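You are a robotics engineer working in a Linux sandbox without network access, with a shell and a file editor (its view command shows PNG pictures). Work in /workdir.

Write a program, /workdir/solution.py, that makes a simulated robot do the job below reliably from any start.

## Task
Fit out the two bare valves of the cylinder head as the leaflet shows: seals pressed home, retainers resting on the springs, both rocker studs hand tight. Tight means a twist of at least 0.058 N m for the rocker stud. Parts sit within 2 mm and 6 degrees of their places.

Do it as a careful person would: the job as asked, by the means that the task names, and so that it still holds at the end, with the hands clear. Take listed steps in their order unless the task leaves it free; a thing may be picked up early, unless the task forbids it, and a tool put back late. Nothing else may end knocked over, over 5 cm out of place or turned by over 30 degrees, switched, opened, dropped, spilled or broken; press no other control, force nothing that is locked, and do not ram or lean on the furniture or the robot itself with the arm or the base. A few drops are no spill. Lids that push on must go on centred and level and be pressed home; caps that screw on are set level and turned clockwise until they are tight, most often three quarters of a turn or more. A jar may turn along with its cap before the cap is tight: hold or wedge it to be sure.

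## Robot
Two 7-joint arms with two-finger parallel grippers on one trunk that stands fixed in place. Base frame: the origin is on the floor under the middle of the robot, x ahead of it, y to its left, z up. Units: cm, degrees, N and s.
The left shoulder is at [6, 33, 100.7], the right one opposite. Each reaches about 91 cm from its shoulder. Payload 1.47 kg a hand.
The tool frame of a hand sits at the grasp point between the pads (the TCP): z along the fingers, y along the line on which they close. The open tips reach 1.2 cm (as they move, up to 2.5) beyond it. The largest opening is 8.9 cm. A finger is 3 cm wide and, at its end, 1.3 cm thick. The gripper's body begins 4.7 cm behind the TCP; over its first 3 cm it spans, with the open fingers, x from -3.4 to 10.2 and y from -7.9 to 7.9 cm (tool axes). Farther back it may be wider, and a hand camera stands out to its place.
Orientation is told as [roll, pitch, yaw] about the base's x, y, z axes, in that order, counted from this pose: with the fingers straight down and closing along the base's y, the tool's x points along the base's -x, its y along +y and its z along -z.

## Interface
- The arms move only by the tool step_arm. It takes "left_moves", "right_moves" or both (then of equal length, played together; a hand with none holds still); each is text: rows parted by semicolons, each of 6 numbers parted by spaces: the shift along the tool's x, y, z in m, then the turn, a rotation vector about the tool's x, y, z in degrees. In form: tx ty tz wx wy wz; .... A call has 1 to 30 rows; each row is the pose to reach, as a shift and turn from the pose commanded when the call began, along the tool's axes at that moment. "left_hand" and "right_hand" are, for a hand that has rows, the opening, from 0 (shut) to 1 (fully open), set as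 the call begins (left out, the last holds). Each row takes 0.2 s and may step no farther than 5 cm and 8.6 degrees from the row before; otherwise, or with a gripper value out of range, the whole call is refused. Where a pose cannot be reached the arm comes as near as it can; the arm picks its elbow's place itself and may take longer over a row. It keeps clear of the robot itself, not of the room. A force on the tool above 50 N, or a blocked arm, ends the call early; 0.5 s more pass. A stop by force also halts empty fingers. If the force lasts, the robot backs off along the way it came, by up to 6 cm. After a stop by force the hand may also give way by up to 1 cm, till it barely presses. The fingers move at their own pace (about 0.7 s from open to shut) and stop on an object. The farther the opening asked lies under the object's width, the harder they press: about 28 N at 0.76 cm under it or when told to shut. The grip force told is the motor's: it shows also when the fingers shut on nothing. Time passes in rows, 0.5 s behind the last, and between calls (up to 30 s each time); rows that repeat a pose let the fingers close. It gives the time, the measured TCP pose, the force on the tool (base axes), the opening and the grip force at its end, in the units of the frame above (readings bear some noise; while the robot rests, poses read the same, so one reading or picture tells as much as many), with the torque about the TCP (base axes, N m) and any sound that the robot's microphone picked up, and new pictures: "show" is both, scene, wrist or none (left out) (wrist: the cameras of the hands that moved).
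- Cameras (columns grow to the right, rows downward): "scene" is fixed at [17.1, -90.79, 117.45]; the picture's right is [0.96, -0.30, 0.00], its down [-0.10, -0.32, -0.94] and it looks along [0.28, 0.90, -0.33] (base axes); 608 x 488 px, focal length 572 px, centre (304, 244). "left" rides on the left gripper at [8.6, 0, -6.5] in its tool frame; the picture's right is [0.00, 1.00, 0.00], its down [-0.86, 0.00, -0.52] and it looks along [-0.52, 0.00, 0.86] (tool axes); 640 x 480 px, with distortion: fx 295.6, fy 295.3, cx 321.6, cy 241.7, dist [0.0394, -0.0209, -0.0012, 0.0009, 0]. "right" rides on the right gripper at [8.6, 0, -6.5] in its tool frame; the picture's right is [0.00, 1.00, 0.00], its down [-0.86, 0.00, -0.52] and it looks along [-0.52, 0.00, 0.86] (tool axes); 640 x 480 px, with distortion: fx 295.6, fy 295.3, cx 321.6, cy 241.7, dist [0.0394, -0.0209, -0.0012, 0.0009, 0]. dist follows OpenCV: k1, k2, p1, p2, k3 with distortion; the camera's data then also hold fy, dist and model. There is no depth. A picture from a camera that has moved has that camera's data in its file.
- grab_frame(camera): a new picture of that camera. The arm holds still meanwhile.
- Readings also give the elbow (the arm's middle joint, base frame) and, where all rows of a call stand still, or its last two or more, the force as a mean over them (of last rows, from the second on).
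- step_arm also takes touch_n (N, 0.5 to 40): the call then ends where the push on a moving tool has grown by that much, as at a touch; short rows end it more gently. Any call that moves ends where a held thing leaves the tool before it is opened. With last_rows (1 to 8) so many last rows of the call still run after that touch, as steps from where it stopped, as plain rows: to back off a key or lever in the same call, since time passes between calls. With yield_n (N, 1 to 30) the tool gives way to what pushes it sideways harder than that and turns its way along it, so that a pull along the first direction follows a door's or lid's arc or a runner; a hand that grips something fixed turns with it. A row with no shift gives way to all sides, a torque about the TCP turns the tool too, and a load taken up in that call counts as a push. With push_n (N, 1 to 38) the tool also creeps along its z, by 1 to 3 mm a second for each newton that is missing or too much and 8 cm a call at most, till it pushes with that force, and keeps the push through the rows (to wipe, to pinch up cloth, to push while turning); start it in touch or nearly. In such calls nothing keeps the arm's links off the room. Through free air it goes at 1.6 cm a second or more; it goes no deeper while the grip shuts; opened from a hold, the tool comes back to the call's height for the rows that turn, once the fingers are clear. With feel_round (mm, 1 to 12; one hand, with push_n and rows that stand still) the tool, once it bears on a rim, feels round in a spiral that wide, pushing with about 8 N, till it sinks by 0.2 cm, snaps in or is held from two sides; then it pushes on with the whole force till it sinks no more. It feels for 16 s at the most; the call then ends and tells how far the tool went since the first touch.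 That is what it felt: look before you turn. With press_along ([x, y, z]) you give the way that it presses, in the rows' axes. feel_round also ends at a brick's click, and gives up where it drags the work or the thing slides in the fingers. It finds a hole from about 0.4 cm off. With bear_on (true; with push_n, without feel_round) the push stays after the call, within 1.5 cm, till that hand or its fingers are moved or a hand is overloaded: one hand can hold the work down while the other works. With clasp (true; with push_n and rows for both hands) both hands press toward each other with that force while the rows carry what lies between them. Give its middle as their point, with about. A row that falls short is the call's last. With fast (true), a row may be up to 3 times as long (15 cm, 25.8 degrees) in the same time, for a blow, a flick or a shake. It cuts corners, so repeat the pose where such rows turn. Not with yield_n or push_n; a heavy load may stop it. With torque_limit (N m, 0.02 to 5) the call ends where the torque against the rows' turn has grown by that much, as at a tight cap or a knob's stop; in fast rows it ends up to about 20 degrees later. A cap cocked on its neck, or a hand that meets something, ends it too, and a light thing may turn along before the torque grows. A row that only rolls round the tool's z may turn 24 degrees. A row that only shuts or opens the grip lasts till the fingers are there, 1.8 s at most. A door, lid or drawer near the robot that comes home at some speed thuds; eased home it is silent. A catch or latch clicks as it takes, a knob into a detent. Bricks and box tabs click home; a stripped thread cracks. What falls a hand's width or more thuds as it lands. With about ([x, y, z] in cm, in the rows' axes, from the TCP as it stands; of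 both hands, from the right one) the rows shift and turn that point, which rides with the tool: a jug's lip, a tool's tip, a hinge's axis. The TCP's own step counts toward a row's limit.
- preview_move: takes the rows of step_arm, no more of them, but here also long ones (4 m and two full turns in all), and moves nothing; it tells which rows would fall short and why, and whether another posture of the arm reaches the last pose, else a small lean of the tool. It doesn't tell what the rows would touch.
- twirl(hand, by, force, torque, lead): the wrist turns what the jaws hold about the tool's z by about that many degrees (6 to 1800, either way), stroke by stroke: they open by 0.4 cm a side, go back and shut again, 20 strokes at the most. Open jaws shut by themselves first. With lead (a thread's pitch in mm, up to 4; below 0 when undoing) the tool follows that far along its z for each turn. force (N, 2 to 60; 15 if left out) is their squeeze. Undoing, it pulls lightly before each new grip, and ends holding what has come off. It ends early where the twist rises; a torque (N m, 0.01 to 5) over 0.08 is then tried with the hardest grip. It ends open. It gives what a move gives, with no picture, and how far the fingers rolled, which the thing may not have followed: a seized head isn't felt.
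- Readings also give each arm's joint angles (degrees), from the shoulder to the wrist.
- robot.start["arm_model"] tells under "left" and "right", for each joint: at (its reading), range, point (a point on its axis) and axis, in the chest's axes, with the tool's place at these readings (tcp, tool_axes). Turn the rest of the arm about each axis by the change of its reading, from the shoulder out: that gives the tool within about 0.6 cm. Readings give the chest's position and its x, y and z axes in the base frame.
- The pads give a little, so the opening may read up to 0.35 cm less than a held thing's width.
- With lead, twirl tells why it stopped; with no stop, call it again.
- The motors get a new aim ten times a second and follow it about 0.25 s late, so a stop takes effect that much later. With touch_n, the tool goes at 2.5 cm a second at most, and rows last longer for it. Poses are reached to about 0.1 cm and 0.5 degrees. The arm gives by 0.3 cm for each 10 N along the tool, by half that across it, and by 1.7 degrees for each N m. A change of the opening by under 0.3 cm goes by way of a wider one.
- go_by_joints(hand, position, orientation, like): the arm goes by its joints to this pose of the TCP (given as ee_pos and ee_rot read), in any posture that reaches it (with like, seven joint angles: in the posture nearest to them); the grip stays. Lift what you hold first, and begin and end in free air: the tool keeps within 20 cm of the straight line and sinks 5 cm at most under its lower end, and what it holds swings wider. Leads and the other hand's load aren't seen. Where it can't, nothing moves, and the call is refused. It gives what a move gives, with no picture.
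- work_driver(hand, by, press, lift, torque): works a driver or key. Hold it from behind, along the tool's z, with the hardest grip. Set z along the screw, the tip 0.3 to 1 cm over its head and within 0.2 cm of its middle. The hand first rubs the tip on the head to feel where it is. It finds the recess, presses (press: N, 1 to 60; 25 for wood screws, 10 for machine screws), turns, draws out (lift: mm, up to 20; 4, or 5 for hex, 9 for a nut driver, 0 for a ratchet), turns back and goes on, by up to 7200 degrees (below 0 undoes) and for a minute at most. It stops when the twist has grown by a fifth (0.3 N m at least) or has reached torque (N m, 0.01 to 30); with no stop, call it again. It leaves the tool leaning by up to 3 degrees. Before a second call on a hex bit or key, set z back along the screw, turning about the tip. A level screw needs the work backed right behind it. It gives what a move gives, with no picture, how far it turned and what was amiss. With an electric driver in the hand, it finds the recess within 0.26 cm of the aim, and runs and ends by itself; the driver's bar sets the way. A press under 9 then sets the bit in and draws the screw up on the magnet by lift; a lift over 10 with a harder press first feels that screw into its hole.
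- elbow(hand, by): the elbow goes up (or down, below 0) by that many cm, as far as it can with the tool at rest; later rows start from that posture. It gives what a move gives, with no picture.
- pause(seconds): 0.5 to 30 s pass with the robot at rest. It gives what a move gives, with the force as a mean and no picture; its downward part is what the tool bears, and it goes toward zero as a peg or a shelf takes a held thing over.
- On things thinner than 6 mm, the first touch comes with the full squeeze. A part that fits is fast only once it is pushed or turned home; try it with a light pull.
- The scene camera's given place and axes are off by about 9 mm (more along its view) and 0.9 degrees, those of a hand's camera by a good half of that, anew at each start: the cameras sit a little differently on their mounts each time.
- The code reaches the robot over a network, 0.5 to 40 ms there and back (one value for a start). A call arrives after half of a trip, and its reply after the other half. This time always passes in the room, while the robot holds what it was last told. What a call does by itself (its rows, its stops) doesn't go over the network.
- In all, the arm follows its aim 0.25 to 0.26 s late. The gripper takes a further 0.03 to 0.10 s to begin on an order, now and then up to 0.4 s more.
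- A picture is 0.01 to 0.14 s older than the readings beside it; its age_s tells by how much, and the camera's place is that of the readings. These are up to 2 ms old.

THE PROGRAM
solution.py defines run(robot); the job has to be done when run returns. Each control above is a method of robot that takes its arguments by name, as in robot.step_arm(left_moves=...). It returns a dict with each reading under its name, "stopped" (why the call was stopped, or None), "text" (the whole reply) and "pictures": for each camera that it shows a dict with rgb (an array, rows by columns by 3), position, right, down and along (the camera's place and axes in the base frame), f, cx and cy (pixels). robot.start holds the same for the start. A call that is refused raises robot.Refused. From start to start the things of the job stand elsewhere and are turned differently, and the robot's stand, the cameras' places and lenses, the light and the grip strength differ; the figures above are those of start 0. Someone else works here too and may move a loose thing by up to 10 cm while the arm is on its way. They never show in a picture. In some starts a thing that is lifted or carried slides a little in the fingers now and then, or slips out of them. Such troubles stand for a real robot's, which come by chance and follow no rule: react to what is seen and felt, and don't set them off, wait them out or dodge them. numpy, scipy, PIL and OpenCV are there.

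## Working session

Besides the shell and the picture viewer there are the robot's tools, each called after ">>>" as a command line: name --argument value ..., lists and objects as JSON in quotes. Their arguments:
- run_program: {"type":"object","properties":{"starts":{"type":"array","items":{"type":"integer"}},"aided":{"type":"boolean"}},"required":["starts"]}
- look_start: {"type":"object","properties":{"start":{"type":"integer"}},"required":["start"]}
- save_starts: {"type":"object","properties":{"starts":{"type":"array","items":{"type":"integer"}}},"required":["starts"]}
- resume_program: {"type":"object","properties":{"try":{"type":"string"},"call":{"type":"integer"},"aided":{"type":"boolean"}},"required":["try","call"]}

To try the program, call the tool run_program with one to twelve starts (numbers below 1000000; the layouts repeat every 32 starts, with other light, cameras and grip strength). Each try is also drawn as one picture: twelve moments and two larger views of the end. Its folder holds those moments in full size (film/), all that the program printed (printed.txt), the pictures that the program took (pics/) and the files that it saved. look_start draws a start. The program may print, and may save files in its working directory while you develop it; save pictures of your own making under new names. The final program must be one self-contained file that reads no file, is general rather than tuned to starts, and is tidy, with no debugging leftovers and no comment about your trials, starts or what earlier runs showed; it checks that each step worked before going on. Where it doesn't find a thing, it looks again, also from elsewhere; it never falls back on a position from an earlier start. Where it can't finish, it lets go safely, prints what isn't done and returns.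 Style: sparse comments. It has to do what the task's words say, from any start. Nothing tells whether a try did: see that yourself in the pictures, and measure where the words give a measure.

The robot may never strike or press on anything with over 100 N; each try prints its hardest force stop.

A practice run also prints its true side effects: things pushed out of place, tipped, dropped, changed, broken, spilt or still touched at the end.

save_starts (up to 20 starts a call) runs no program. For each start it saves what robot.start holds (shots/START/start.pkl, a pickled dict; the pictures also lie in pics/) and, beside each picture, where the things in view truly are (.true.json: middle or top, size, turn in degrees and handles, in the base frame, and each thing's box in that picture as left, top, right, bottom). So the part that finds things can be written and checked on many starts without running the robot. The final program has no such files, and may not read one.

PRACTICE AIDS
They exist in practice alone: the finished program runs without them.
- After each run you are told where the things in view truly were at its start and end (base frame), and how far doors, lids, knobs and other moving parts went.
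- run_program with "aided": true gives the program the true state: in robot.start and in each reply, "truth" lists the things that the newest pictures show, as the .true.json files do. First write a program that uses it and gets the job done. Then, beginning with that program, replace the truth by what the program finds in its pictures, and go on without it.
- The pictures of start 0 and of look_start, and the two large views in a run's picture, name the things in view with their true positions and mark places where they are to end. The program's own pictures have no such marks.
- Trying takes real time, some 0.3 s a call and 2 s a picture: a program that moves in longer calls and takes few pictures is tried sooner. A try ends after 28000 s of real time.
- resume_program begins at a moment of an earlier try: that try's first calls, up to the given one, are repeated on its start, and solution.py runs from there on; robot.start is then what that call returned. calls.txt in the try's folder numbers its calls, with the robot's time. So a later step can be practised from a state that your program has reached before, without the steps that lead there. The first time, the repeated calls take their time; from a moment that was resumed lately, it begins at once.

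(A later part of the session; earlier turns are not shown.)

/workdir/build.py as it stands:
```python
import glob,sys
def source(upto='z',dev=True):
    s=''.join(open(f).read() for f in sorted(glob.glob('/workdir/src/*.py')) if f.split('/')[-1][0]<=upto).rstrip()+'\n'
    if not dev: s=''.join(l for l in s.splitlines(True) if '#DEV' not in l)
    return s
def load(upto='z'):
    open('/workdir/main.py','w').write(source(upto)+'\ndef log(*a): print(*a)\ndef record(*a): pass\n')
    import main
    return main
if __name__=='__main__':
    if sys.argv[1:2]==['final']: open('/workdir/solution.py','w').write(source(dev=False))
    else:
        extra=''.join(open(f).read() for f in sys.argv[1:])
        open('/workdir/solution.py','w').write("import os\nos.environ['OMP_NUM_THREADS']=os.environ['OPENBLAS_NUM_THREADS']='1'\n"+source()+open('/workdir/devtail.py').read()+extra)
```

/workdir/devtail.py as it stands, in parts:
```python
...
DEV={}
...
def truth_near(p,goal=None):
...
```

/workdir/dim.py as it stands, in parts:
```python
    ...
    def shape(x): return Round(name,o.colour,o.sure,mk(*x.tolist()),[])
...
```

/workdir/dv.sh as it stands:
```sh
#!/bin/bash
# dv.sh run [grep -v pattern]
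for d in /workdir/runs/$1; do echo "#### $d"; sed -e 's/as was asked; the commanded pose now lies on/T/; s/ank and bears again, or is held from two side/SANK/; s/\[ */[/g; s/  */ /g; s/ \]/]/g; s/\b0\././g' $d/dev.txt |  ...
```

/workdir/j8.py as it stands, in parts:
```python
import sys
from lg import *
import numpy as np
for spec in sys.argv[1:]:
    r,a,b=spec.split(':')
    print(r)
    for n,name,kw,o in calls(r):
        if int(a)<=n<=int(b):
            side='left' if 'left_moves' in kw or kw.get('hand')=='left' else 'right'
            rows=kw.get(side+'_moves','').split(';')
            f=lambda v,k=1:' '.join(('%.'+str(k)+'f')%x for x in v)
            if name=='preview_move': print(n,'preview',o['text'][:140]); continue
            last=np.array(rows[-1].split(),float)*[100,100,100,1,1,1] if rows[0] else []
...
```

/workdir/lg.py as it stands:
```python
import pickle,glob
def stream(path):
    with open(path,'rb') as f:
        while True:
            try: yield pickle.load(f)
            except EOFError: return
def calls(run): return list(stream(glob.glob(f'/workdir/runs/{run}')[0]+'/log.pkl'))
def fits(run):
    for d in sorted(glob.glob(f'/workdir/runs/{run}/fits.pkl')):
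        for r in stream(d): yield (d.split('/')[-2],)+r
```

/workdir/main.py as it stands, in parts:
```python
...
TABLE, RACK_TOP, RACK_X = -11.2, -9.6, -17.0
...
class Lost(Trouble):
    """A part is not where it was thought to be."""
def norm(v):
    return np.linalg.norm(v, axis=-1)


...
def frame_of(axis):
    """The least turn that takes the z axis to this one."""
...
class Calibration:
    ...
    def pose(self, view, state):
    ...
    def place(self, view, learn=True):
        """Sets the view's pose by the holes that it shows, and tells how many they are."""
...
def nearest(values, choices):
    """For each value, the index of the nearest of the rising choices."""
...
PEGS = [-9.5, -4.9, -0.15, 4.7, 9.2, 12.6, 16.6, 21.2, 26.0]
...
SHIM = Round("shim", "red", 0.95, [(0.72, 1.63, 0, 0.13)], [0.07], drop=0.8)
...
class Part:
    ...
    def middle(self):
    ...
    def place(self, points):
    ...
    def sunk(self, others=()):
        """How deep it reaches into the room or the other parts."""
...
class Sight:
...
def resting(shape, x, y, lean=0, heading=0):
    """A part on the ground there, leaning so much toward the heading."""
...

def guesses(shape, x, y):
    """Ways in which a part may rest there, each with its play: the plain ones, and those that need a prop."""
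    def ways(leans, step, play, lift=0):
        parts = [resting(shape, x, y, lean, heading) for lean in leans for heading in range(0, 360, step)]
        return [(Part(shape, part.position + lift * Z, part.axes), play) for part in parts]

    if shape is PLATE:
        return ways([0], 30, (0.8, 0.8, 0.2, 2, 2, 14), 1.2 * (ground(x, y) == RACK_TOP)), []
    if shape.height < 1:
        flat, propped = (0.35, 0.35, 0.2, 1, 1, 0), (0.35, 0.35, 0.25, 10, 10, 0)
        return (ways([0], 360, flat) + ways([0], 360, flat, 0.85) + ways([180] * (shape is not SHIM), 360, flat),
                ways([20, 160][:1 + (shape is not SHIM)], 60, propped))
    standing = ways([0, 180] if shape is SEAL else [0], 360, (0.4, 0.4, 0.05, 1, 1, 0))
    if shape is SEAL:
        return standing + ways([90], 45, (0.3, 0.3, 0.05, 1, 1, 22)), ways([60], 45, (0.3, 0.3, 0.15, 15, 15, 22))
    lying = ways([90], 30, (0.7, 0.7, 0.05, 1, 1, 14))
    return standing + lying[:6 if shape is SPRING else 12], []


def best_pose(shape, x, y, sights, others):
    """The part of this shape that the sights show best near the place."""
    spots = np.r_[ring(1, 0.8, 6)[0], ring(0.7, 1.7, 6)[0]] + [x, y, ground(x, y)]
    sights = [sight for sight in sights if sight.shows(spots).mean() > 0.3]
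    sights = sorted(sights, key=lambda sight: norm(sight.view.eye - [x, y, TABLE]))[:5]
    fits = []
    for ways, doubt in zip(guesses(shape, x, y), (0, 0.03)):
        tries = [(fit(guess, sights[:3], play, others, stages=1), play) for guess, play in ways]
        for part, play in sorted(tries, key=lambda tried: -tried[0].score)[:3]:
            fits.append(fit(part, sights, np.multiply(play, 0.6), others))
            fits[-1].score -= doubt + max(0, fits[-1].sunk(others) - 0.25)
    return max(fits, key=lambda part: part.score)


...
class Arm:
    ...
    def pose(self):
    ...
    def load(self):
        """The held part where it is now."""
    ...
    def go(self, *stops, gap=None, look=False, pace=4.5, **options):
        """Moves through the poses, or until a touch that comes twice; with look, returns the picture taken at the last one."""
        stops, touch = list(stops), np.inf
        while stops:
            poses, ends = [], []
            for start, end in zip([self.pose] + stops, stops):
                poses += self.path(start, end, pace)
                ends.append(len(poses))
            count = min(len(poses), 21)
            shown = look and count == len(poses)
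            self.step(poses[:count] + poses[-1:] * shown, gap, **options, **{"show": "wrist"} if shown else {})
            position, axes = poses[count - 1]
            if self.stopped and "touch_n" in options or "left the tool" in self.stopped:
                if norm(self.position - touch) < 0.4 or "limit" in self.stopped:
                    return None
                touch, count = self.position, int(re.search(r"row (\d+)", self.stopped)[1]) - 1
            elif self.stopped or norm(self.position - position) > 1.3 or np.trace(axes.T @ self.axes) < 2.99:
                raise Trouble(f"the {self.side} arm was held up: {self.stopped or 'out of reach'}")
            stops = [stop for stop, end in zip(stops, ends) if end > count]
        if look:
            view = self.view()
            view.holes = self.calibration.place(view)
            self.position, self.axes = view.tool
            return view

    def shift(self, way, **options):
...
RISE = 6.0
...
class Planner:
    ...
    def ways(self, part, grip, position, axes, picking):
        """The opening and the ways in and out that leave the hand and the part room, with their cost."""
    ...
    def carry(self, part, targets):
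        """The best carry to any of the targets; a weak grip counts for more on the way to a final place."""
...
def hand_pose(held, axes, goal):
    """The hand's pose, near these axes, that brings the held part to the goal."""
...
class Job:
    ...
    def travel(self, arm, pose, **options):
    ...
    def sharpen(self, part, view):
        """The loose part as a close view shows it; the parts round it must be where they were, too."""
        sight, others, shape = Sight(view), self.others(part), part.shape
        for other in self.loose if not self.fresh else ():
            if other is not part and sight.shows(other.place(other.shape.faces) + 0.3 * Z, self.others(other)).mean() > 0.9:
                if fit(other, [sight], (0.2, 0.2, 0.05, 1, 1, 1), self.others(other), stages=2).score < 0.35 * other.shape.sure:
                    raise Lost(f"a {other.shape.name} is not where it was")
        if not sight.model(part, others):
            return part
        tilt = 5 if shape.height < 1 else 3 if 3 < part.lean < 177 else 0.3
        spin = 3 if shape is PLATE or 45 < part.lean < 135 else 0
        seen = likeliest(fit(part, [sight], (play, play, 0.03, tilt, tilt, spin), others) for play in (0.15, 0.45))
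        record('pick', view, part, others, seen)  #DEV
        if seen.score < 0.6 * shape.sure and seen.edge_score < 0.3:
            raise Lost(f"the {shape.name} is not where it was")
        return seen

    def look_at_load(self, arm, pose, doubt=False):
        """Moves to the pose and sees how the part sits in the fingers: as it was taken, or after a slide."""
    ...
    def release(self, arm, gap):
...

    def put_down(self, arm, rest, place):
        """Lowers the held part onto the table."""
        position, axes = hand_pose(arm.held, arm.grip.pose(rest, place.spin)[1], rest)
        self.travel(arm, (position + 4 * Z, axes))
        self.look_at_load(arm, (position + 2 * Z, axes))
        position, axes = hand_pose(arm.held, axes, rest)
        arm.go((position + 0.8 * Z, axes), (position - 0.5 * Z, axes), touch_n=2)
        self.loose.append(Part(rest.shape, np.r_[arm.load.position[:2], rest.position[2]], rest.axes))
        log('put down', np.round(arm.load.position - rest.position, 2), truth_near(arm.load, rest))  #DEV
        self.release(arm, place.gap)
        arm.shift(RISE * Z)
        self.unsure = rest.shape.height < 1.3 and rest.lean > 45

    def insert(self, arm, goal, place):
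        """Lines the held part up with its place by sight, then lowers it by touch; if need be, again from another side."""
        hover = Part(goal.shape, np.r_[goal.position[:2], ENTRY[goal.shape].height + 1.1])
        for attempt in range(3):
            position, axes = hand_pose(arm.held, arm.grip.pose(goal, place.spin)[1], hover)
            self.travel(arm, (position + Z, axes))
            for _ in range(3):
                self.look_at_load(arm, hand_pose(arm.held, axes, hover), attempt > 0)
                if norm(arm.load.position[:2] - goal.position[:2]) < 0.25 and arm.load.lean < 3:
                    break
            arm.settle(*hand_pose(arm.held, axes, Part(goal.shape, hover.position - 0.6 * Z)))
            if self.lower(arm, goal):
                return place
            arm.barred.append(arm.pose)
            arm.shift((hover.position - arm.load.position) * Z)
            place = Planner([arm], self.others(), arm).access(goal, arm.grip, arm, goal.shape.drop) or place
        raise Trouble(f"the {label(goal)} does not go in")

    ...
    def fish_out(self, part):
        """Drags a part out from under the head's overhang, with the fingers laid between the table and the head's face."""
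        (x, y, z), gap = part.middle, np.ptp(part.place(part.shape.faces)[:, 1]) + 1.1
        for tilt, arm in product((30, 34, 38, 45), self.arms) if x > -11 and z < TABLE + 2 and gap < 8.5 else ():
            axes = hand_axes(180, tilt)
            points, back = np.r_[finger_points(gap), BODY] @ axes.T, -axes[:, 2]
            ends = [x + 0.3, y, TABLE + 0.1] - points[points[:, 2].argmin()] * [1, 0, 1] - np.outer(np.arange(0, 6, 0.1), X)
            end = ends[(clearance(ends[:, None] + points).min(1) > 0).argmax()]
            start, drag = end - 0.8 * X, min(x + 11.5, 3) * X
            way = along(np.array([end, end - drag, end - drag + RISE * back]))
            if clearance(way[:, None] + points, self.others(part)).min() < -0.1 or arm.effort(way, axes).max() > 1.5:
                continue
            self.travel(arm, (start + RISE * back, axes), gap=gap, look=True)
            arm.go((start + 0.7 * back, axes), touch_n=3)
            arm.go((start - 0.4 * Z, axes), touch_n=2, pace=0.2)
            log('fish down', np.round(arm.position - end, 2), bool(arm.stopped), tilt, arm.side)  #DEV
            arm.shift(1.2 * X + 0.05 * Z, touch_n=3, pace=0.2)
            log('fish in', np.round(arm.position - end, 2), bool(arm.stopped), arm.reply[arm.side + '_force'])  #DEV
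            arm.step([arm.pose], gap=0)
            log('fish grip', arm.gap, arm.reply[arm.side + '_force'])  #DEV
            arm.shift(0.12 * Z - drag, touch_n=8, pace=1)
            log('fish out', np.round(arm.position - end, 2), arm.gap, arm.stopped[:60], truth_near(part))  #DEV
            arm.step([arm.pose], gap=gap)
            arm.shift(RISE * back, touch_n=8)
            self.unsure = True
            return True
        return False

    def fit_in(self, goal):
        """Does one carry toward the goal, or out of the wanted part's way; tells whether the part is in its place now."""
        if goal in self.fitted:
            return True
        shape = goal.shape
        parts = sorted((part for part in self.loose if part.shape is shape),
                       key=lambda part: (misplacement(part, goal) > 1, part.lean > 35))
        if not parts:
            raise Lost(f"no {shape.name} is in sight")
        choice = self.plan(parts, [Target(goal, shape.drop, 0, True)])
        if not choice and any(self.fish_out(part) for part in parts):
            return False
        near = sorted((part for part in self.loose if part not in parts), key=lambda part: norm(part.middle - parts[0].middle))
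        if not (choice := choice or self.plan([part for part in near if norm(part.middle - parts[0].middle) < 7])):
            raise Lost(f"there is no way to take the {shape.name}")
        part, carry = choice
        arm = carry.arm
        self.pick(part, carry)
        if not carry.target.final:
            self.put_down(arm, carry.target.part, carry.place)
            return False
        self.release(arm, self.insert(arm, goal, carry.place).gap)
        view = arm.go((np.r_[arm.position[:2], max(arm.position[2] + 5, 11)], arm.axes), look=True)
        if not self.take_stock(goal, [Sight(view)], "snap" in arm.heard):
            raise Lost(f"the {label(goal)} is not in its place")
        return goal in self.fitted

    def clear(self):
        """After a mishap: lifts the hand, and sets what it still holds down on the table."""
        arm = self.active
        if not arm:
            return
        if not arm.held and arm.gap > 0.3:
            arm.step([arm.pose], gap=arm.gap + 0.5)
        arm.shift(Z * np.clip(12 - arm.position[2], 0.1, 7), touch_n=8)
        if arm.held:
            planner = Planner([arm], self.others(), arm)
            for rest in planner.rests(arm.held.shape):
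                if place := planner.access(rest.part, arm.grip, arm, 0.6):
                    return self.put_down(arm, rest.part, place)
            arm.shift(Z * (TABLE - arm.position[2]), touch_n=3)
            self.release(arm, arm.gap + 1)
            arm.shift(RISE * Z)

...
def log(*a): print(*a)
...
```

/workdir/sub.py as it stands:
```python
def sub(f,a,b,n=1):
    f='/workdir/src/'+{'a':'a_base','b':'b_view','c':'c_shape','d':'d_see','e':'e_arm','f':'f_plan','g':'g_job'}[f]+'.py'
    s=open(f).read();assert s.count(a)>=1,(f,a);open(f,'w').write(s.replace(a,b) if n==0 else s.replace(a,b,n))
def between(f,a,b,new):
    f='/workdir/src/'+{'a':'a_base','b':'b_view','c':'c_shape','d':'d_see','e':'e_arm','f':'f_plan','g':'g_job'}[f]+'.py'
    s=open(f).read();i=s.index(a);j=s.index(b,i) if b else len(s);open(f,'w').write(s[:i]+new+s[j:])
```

```bash
cd /workdir; ./dv.sh '026_start[34]*' 'survey|low|pick off|File|\^\^|~~|^ *$|job\.|arm\.|raise|Traceback|During' | cut -c1-230 | head -80
```

```text
#### /workdir/runs/026_start33
 22 65 felt True 84.23 84.35
 23 66 == seat [-17. 16.6 -8.9] left b148 e-.1/-1.1 c3.8(1.4,.9,.5) t31 gap1.3 way2 REST [-24. 4. -10.]
 25 87 pick seat h1 s1.15 d [-.02 .16 .01] at [-16.98 16.72 -8.54] l172.2 ERR [.02 .17 -.72] l0
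 28 93 grip 3.29/3.28 27.9 [-.2, .4, -.2]
 31 100 held seat h0 s0.41 d [-.03 -.06 -.03] at [-24.23 3.64 -7.81] l117.8 ERR [.42 .38 -.49] l66
 31 100 SLID .60 [-.11 -.09 -.47] 109
 32 102 put down [.11 .01 -.47] T [. -.2 .55] l53
 34 104 == seat [-17. 21.2 -8.9] right b-148 e-.1/1.1 c3.9(1.4,.8,.3) t31 gap1.3 way2 REST [-24. 14. -10.]
 36 119 right hand would fall short: row 10, 11 (row 10: the arm would meet the other arm; short by 2.7 cm and 59.0 degrees; no clear posture reaches the last pose from h
 39 128 pick seat h2 s1.50 d [-.01 -. -.] at [-16.99 21.18 -8.52] l178.6 ERR [.02 -.02 -.71] l0
 42 134 grip 3.22/3.28 27.9 [.3, .0, .7]
 44 138 !! the right arm was held up: out of reach
 self.travel(arm, (position + 4 * Z, axes))
<run_path>.Trouble: the right arm was held up: out of reach
 try: (DEV.get('main') or _run)(r)
 return self.go((self.position + way, self.axes), **options)
<run_path>.Trouble: the right arm was held up: out of reach
 45 139 end real 238 cpu 47
#### /workdir/runs/026_start39
 23 75 felt True 84.09 84.09
 24 76 == seat [-17. 16.6 -8.9] left b148 e-.1/-1.1 c3.8(1.4,.8,.5) t31 gap1.3 way2 REST [-24. -2. -10.]
 26 97 pick seat h1 s1.30 d [. .13 .] at [-16.98 16.7 -8.51] l174.1 ERR [.02 .14 -.7] l0
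 29 102 grip 3.23/3.28 27.4 [-1.1, .4, 3.3]
 32 109 held seat h0 s0.57 d [-.04 -.05 -.02] at [-24.35 -2.22 -7.75] l121.6 ERR [.39 .42 -.46] l64
 32 109 SLID .64 [-.18 -.14 -.41] 125
 34 111 put down [.01 -.1 .07] T [-.2 -.4 .95] l67
 36 114 == seat [-17. 21.2 -8.9] right b-148 e-.1/1.1 c3.9(1.4,.8,.3) t31 gap1.3 way2 REST [-24. 18. -10.]
 41 143 pick seat h2 s1.51 d [-.01 -.03 -.] at [-16.99 21.16 -8.5] l177.0 ERR [.01 -.02 -.69] l0
 46 150 grip 3.24/3.28 28.1 [.3, -.3, .4]
 49 156 held seat h2 s1.21 d [-. -. .04] at [-24.29 18.26 -7.75] l120.2 ERR [.55 -.48 -.35] l61
 51 159 put down [.15 -.08 .01] T [-.3 .4 .44] l59
 53 161 == retainer [-17. -9.5 -8.4] left b-52 e1.2/.9 c6.8(1.1,1.8,2.6) t52 gap1.3 way2 REST [-24. -20. -10.]
 58 192 left hand would fall short: row 17 (row 17: the arm would meet the robot's body; short by 1.6 cm and .0 degrees; no clear posture reaches the last pose from here;
 62 202 pick retainer h4 s0.82 d [.16 .02 -.01] at [-16.88 -9.5 -8.91] l1.2 ERR [.12 .01 -.03] l0
 67 209 grip 3.07/3.02 28.2 [-.1, .0, -.1]
 71 217 held retainer h4 s0.74 d [-.03 . -.02] at [-23.66 -19.97 -7.37] l123.5 ERR [.04 .03 -.03] l121
 72 218 !! the left arm was held up: out of reach
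<run_path>.Trouble: the left arm was held up: out of reach
 try: (DEV.get('main') or _run)(r)
 return self.go((self.position + way, self.axes), **options)
<run_path>.Trouble: the left arm was held up: out of reach
 74 224 end real 358 cpu 82
#### /workdir/runs/026_start42
 26 72 felt True 84.17 84.11
 27 73 == seat [-17. 16.6 -8.9] left b148 e-.1/-1.1 c3.6(1.4,.8,.3) t31 gap1.3 way2 REST [-24. 8. -10.]
 29 92 pick seat h1 s1.24 d [.03 .16 .01] at [-16.94 16.72 -8.49] l175.0 ERR [.06 .15 -.68] l0
 32 97 grip 3.24/3.28 23.7 [-.6, .4, .0]
 35 103 held seat h0 s0.49 d [-.05 .06 -.01] at [-24.28 8.42 -7.82] l121.4 ERR [.46 -.42 -.42] l63
 35 103 SLID .60 [-.02 .01 -1.04] 105
 36 105 put down [-.02 .04 -.46] T [-.1 .2 1.15] l46
 38 107 == seat [-17. 21.2 -8.9] left b148 e-.1/-1.1 c3.6(1.4,.8,.3) t31 gap1.3 way2 REST [-24. 18. -10.]
 40 119 pick seat h2 s1.32 d [.03 .08 .] at [-16.95 21.23 -8.49] l175.0 ERR [.06 .07 -.68] l0
 43 125 grip 3.25/3.28 23.8 [-.8, .2, .1]
 46 130 held seat h0 s0.59 d [-.13 .07 -.04] at [-24.32 18.33 -7.72] l124.8 ERR [.41 -.4 -.44] l63
 46 130 SLID .68 [-.37 .37 -.85] 131
 48 133 put down [-.02 .05 -.36] T [-.2 .3 .85] l72
 50 135 == retainer [-17. -4.9 -8.4] left b-45 e0.5/.2 c6.9(.9,1.7,3.3) t44 gap1.3 way2 REST [-24. -24. -10.]
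 54 171 pick retainer h2 s0.62 d [.04 .02 -.] at [-16.98 -4.88 -8.89] l1.9 ERR [.04 .02 -.01] l0
 58 178 grip 3.07/3.02 23.9 [-1.0, -1.0, 1.0]
 61 184 !! the retainer slipped from the fingers
 79 224 [('ing seat', [-23.2, 17.0, -10.8], 0), ('retainer', [-23.3, -16.5, -10.7], 180), ('ing seat', [-23.1, 7.5, -10.8], 0), ('retainer', [-17.7, -11.9, -9.1], 0)]
 79 224 [('seat', [-23.2, 17.0, -10.8], 0), ('seat', [-23.1, 7.4, -10.8], 0), ('retainer', [-23.3, -16.5, -10.6], 179), ('retainer', [-17.7, -12.0, -9.1], 0)]
 79 224 no plan retainer [-23.3 -16.5 -10.6]
 95 275 [('seat', [-23.1, 7.4, -10.7], 0), ('seat', [-23.2, 17.0, -10.8], 0), ('retainer', [-23.3, -16.5, -10.6], 180), ('retainer', [-17.7, -11.9, -9.1], 0)]
 95 275 plan == retainer [-23.3 -16.5 -10.6] right b142 e-.0/-1.2 c15.3(3.6,2.1,3.3) t37 gap0.7 way2 REST [-24. 2. -10.]
100 307 pick retainer h0 s0.89 d [.05 -.15 -.01] at [-23.25 -16.65 -10.12] l175.8 ERR [.03 -.12 .11] l180
104 314 grip 3.00/3.02 23.6 [.3, .4, 1.5]
107 317 !! the retainer slipped from the fingers
122 359 [('seat', [-23.1, 7.5, -11.1], 180), ('seat', [-23.2, 17.0, -10.8], 0), ('retainer', [-23.2, -16.5, -10.6], 180), ('retainer', [-17.7, -11.9, -9.1], 0)]
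122 359 plan == seat [-23.1 7.5 -11.1] left b142 e-.5/-1.2 c12.5(2.5,1.4,2.7) t37 gap1.3 way2 REST [-24. 8. -10.]
125 389 pick seat h2 s1.11 d [-.28 -.11 -.02] at [-23.39 7.37 -10.69] l178.9 ERR [-.28 -.14 -.28] l0
129 396 grip 2.12/3.28 22.8 [.0, .0, 5.9]
131 400 !! the fingers missed the seat
147 442 [('seat', [-23.0, 7.3, -11.1], 180), ('seat', [-23.2, 17.0, -10.8], 0), ('retainer', [-23.2, -16.5, -10.6], 180), ('retainer', [-17.7, -11.9, -9.2], 1)]
147 442 plan == seat [-23. 7.3 -11.1] right b142 e-.5/-1.2 c12.8(2.5,1.6,2.9) t37 gap1.3 way2 REST [-24. 8. -10.]
150 464 pick seat h2 s1.12 d [-.21 .14 -.02] at [-23.25 7.49 -10.73] l178.6 ERR [-.24 .09 -.32] l0
154 471 grip 3.22/3.28 23.9 [.1, -.3, 2.8]
158 480 held seat h1 s0.59 d [.08 -.14 .24] at [-24.16 8.21 -7.4] l75.3 ERR [.31 -.36 .5] l105
158 480 SLID .76 [-.03 .03 -.6] 68
```

```bash
cd /workdir; python3 j8.py 026_start26:52:60 026_start26:114:120 026_start26:149:153 026_start39:70:74 026_start42:156:162 | cut -c1-230; ./dv.sh 026_start42 | tail -32 | grep -v -E "File|\^\^|~~|^ *$|job\.|arm\.|raise|Traceback|During" | cut -c1-200
```

```text
026_start26
52 l 18 > -3.4 -9.5 4.9 30.7 17.4 -117.2 {'left_hand': 0.33575147554152784} | 46.45 -11.82 81.24 | -0 30 -180 | j 81 33 -31 113 -23 24 77 | F 0.2 0.2 -0.5 g 2.9  
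53 l 2 > -0.0 0.0 5.4 -0.4 0.1 0.1 {'touch_n': 3} | 48.97 -11.85 76.56 | 0 30 180 | j 76 41 -29 109 -21 17 76 | F 0.0 -1.3 -0.4 g 2.9  
54 l 6 > -0.1 -0.1 1.0 0.1 -0.1 -0.1 {'touch_n': 2} | 49.40 -11.84 75.93 | 0 30 180 | j 76 42 -29 108 -21 17 76 | F -0.1 0.2 0.0 g 2.9 row 6 (left hand): the force on the tool changed by as much as w 
55 l 2 > -0.2 0.0 0.3 0.1 -0.1 -0.1 {'touch_n': 2} | 49.40 -11.83 75.89 | 0 30 180 | j 76 42 -29 108 -21 17 76 | F -0.2 0.0 0.6 g 2.9 row 2 (left hand): the force on the tool changed by as much as w 
56 l 7 > 1.1 -0.0 0.6 0.0 0.0 0.0 {'touch_n': 3} | 50.38 -11.71 75.98 | 0 30 180 | j 74 43 -28 107 -20 17 74 | F -0.3 0.6 -1.1 g 2.9  
57 l 1 > 0.0 0.0 0.0 0.0 0.0 0.0 {'left_hand': 0.0} | 50.27 -12.36 76.58 | 1 30 180 | j 74 42 -28 107 -21 17 74 | F -0.9 0.9 1.8 g 0.0 row 1 (left hand): the held thing left the tool; the commanded p 
58 l 4 > -2.5 0.0 -1.6 -0.0 0.0 0.0 {'touch_n': 8} | 47.39 -12.31 76.88 | 1 30 180 | j 80 40 -30 112 -22 16 78 | F 0.3 -0.1 -0.3 g 0.0  
59 l 1 > 0.0 0.0 0.0 0.0 0.0 0.0 {'left_hand': 0.33575147554152784} | 47.38 -12.31 76.88 | 1 30 180 | j 80 40 -30 112 -22 16 78 | F -0.4 0.1 -1.1 g 3.0  
60 l 2 > 0.1 0.1 -6.0 -0.0 0.0 -0.0 {'touch_n': 8} | 44.27 -12.18 82.00 | 1 30 180 | j 86 30 -33 116 -24 22 79 | F -0.4 0.0 -0.2 g 3.0  
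026_start26
114 l 2 > -0.0 0.1 0.4 -0.0 -0.0 -0.1 {'touch_n': 2} | 49.18 -11.94 75.88 | -0 30 180 | j -80 -59 127 106 43 22 31 | F -0.2 0.0 0.3 g 2.97 row 2 (left hand): the force on the tool changed by as much as w 
115 l 7 > 1.1 -0.0 0.6 0.0 0.0 -0.0 {'touch_n': 3} | 50.59 -12.13 75.83 | -0 30 180 | j -82 -60 128 104 43 23 30 | F 0.2 -0.1 -0.4 g 2.97  
116 l 1 > 0.0 0.0 0.0 0.0 0.0 0.0 {'left_hand': 0.0} | 50.22 -12.37 76.52 | 0 30 180 | j -81 -59 127 104 43 23 31 | F -6.3 -1.1 9.7 g 0.02  
117 l 4 > -2.5 0.0 -1.6 -0.0 0.0 0.0 {'touch_n': 8} | 49.94 -12.13 76.44 | 0 30 -180 | j -80 -59 127 106 43 22 31 | F 0.6 0.7 0.7 g 0.02 row 2 (left hand): the held thing left the tool; the commanded p 
118 l 3 > -2.2 0.3 -1.5 -0.4 -0.1 0.3 {'touch_n': 8} | 47.27 -12.53 76.59 | 0 30 180 | j -76 -58 126 109 43 22 32 | F -0.2 0.6 0.8 g 0.02  
119 l 1 > 0.0 0.0 0.0 0.0 0.0 0.0 {'left_hand': 0.3331365813669807} | 47.27 -12.53 76.59 | 0 30 180 | j -76 -58 126 109 43 22 32 | F 0.4 -0.2 0.2 g 3.01  
120 l 2 > 0.0 0.1 -6.0 -0.0 0.0 0.0 {'touch_n': 8} | 44.22 -12.49 81.78 | 0 30 180 | j -66 -53 117 114 40 27 35 | F -0.2 0.4 -0.8 g 3.01  
026_start26
149 l 1 > 0.0 0.0 0.0 0.0 0.0 0.0 {'left_hand': 0.0} | 50.30 -12.28 76.58 | 0 30 180 | j -91 -50 138 107 14 17 50 | F -4.5 -0.6 8.6 g 0.0  
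150 l 4 > -2.5 0.0 -1.6 -0.0 0.0 -0.0 {'touch_n': 8} | 48.92 -12.09 76.27 | 0 30 180 | j -88 -49 137 109 14 16 51 | F 0.3 -0.1 -0.3 g 0.0 row 3 (left hand): the held thing left the tool; the commanded p 
151 l 2 > -1.2 0.2 -1.2 -0.3 0.0 -0.0 {'touch_n': 8} | 47.24 -12.21 76.58 | 0 30 180 | j -85 -48 136 111 14 16 52 | F 0.6 -1.3 -0.6 g 0.0  
152 l 1 > 0.0 0.0 0.0 0.0 0.0 0.0 {'left_hand': 0.34601376769905934} | 47.22 -12.26 76.59 | 0 30 180 | j -85 -48 136 111 14 16 52 | F 0.3 0.1 0.8 g 3.08  
153 l 2 > 0.0 0.0 -6.0 -0.0 0.0 -0.0 {'touch_n': 8} | 44.34 -12.24 81.93 | 0 30 180 | j -75 -41 128 116 12 22 54 | F -0.4 -0.3 -0.8 g 3.08  
026_start39
70 l 1 > -2.8 -0.2 1.1 0.1 -0.3 0.0  | 29.00 -14.15 78.16 | 0 70 -179 | j 81 38 7 117 -86 74 153 | F 0.8 0.2 -0.3 g 3.07  
71 l 2 > -2.0 -0.1 0.8 -0.2 0.1 0.1  | 28.96 -13.97 76.06 | 0 70 -179 | j 81 41 6 116 -87 74 155 | F -0.4 -0.1 -0.8 g 3.07  
72 l 2 > -2.3 0.0 0.9 -0.2 -1.5 0.2 {'touch_n': 2} | 28.89 -14.02 75.33 | 0 69 -180 | j 81 42 6 116 -87 73 156 | F 0.0 0.3 0.3 g 3.07  
73 l 2 > 6.5 0.0 -2.5 0.0 -0.0 0.0 {'touch_n': 8} | 28.98 -14.03 82.39 | 0 69 180 | j 80 31 8 120 -84 73 149 | F -0.5 -1.2 0.3 g 3.07  
74 l 3 > -8.8 -0.0 3.4 0.0 -0.0 -0.0 {'touch_n': 3} | 29.14 -14.02 75.34 | 0 69 -180 | j 80 42 7 116 -87 73 156 | F -0.5 -0.3 -0.3 g 3.07  
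026_start42
156 r 21 > 1.2 0.8 -2.9 -26.4 -22.2 155.7  | 45.10 -4.48 83.32 | 42 50 -173 | j 70 28 -11 118 -60 70 113 | F -1.0 0.0 -0.3 g 3.22  
157 r 5 > -4.2 -2.3 1.8 -2.8 3.6 30.1  | 44.42 -3.99 78.18 | 0 66 135 | j 73 39 -13 113 -58 71 148 | F 0.6 -0.6 -0.1 g 3.22  
158 r 2 > -1.8 -0.0 0.8 0.1 0.1 0.0  | 44.51 -3.88 76.17 | 0 66 135 | j 73 42 -13 112 -58 70 149 | F 0.6 -0.8 -0.8 g 3.22  
159 r 2 > -1.3 0.1 0.7 -0.0 -7.7 0.2 {'touch_n': 2} | 44.48 -4.08 75.65 | -0 58 135 | j 69 38 -12 115 -57 63 148 | F -0.6 0.1 0.6 g 3.22 row 2 (right hand): the force on the tool changed by as much as  
160 r 1 > -0.7 -0.1 0.5 -0.3 -0.2 -0.1 {'touch_n': 2} | 44.47 -4.09 75.65 | -0 58 135 | j 69 38 -12 115 -57 63 148 | F 0.1 -0.6 0.8 g 3.22 row 1 (right hand): the force on the tool changed by as much as  
161 r 1 > 0.0 0.0 0.0 0.0 0.0 0.0 {'right_hand': 0.5146067415730337} | 44.60 -4.20 75.57 | -0 58 135 | j 69 38 -12 115 -57 63 148 | F 0.7 0.6 0.8 g 4.59  
162 r 2 > 5.1 -0.0 -3.2 -0.0 -0.0 0.0  | 44.58 -4.16 81.73 | -0 58 135 | j 70 29 -12 117 -56 67 142 | F 0.3 0.1 -1.1 g 4.59  
 self.look_at_load(arm, (position + 2 * Z, axes))
<run_path>.Trouble: the left arm was held up: out of reach
 try: (DEV.get('main') or _run)(r)
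 return self.go((self.position + way, self.axes), **options)
<run_path>.Trouble: the left arm was held up: out of reach
195 593 end real 908 cpu 195
```

```bash
cd /workdir; cat > ed.py <<'EOF'
from sub import *
sub('g','arm.shift(1.2 * X + 0.05 * Z, touch_n=3, pace=0.2)','arm.shift(min(ends[0, 0] - start[0], 2.2) * X + 0.03 * Z, touch_n=3, pace=0.2)')
sub('g','arm.shift(0.12 * Z - drag, touch_n=8, pace=1)','arm.shift(0.12 * Z - drag, touch_n=5, pace=0.5)')
sub('e','''            elif self.stopped or norm(self.position - position) > 1.3 or np.trace(axes.T @ self.axes) < 2.99:
''','''            elif self.stopped or norm(self.position - position) > 1.3 or np.trace(axes.T @ self.axes) < 2.99:
                if "touch_n" in options:
                    return None
''')
between('g','    def put_down','    def insert','''    def put_down(self, arm, target, place):
        """Lowers the held part onto the table; one that is to tip over is let go just above it."""
        rest = target.part
        position, axes = hand_pose(arm.held, arm.grip.pose(rest, place.spin)[1], rest)
        self.travel(arm, (position + (target.drop + 2) * Z, axes))
        if target.drop > 1:
            arm.go((position + (target.drop - 0.4) * Z, axes), touch_n=2)
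            self.unsure = True
        else:
            self.look_at_load(arm, (position + 2 * Z, axes))
            position, axes = hand_pose(arm.held, axes, rest)
            arm.go((position + 0.8 * Z, axes), (position - 0.5 * Z, axes), touch_n=2)
            self.loose.append(Part(rest.shape, np.r_[arm.load.position[:2], rest.position[2]], rest.axes))
        log('put down', np.round(arm.load.position - rest.position, 2), truth_near(arm.load, rest))  #DEV
        self.release(arm, place.gap)
        arm.shift(RISE * Z, touch_n=8)

''')
sub('g','self.put_down(arm, carry.target.part, carry.place)','self.put_down(arm, carry.target, carry.place)')
sub('g','self.put_down(arm, rest.part, place)','self.put_down(arm, rest, place)')
between('d','        flat, propped = (0.35','    standing = ways','''        flat, propped = (0.35, 0.35, 0.07, 1, 1, 0), (0.35, 0.35, 0.25, 10, 10, 0)
        if np.hypot(x - RACK_X, y - PEGS[nearest(y, PEGS)]) < 2:
            return ways([0], 360, propped[:3] + flat[3:], 0.85) + ways([0], 360, flat), ways([20], 60, propped)
        sides = 1 if shape is SHIM else 2
        return ways([0, 180][:sides], 360, flat), ways([20, 160][:sides], 60, propped)
''')
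sub('d','fits[-1].score -= doubt + max(0, fits[-1].sunk(others) - 0.25)\n    return max(fits, key=lambda part: part.score)','''fits[-1].score -= doubt + 2 * max(0, fits[-1].sunk(others) - 0.2)
    return settled(max(fits, key=lambda part: part.score))''')
sub('d','def guesses(','''def settled(part):
    """Sets a disc that seems to lie flat on the ground exactly so."""
    if part.shape.height < 1 and not 7 < part.lean < 173:
        flat = resting(part.shape, *part.middle[:2], 180 * (part.lean > 90))
        if abs(flat.middle[2] - part.middle[2]) < 0.25:
            part.position, part.axes = flat.position, part.axes.T @ frame_of(part.axes @ flat.axes[:, 2]).T @ part.axes
    return part


def guesses(''')
between('d','def settled(part)','def guesses(','''def settled(part):
    """Sets a disc that seems to lie flat on the ground exactly so."""
    flat = resting(part.shape, *part.middle[:2], 180 * (part.lean > 90))
    if part.shape.height < 1 and not 7 < part.lean < 173 and abs(flat.middle[2] - part.middle[2]) < 0.25:
        part.position, part.axes = flat.position, flat.axes
    return part


''')
sub('g','''            raise Lost(f"the {shape.name} is not where it was")
        return seen
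''','''            raise Lost(f"the {shape.name} is not where it was")
        return settled(seen)
''')
EOF
python3 ed.py; python3 -c "import build;build.load()"; cat t4.py | head -50
```

```text
import build;build.load()
from main import *
import sys,time,pickle
SV=pickle.load(open('surveys.pkl','rb'))
SHP=dict(shim=SHIM,seal=SEAL,seat=SEAT,plate=PLATE,spring=SPRING,stud=STUD,retainer=RETAINER)
only=[a for a in sys.argv[1:] if a in SHP]
for cal,W,T,s in [SV[int(k)] for k in sys.argv[1:] if k.isdigit()]:
    S=Search([Sight(v) for v in W]);taken=[];out=[];t0=time.time()
    for k,sh in SHP.items():
        n=1 if k in('shim','plate') else 2
        F=S.find(sh,n,taken)
        for p in F[:n]:
            c=p.middle if sh.round else p.place(np.array([1.1,0,.6]))
            t=min([t for t in T if t[0]==k],key=lambda t:norm(t[1]-c));e=c-t[1]
            if norm(e)>.2 or abs(p.lean-t[2])>4 or t[2]>40 or p.score<sh.sure+.06: out.append('%s[%.2f e%s l%d/%d h%d/%d]'%(k,p.score,np.round(e,2),p.lean,t[2],np.degrees(np.arctan2(p.axes[1,2],p.axes[0,2])),t[3]))
        if len(F)<n: out.append('MISSING '+k)
        taken+=[p for p in F[:n] if p.score>sh.sure]
    print(s,'%.0fs'%(time.time()-t0),*out)
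    pickle.dump([(p.shape.name,p.position,p.axes) for p in taken],open(f'v/det{s}.pkl','wb'))
```

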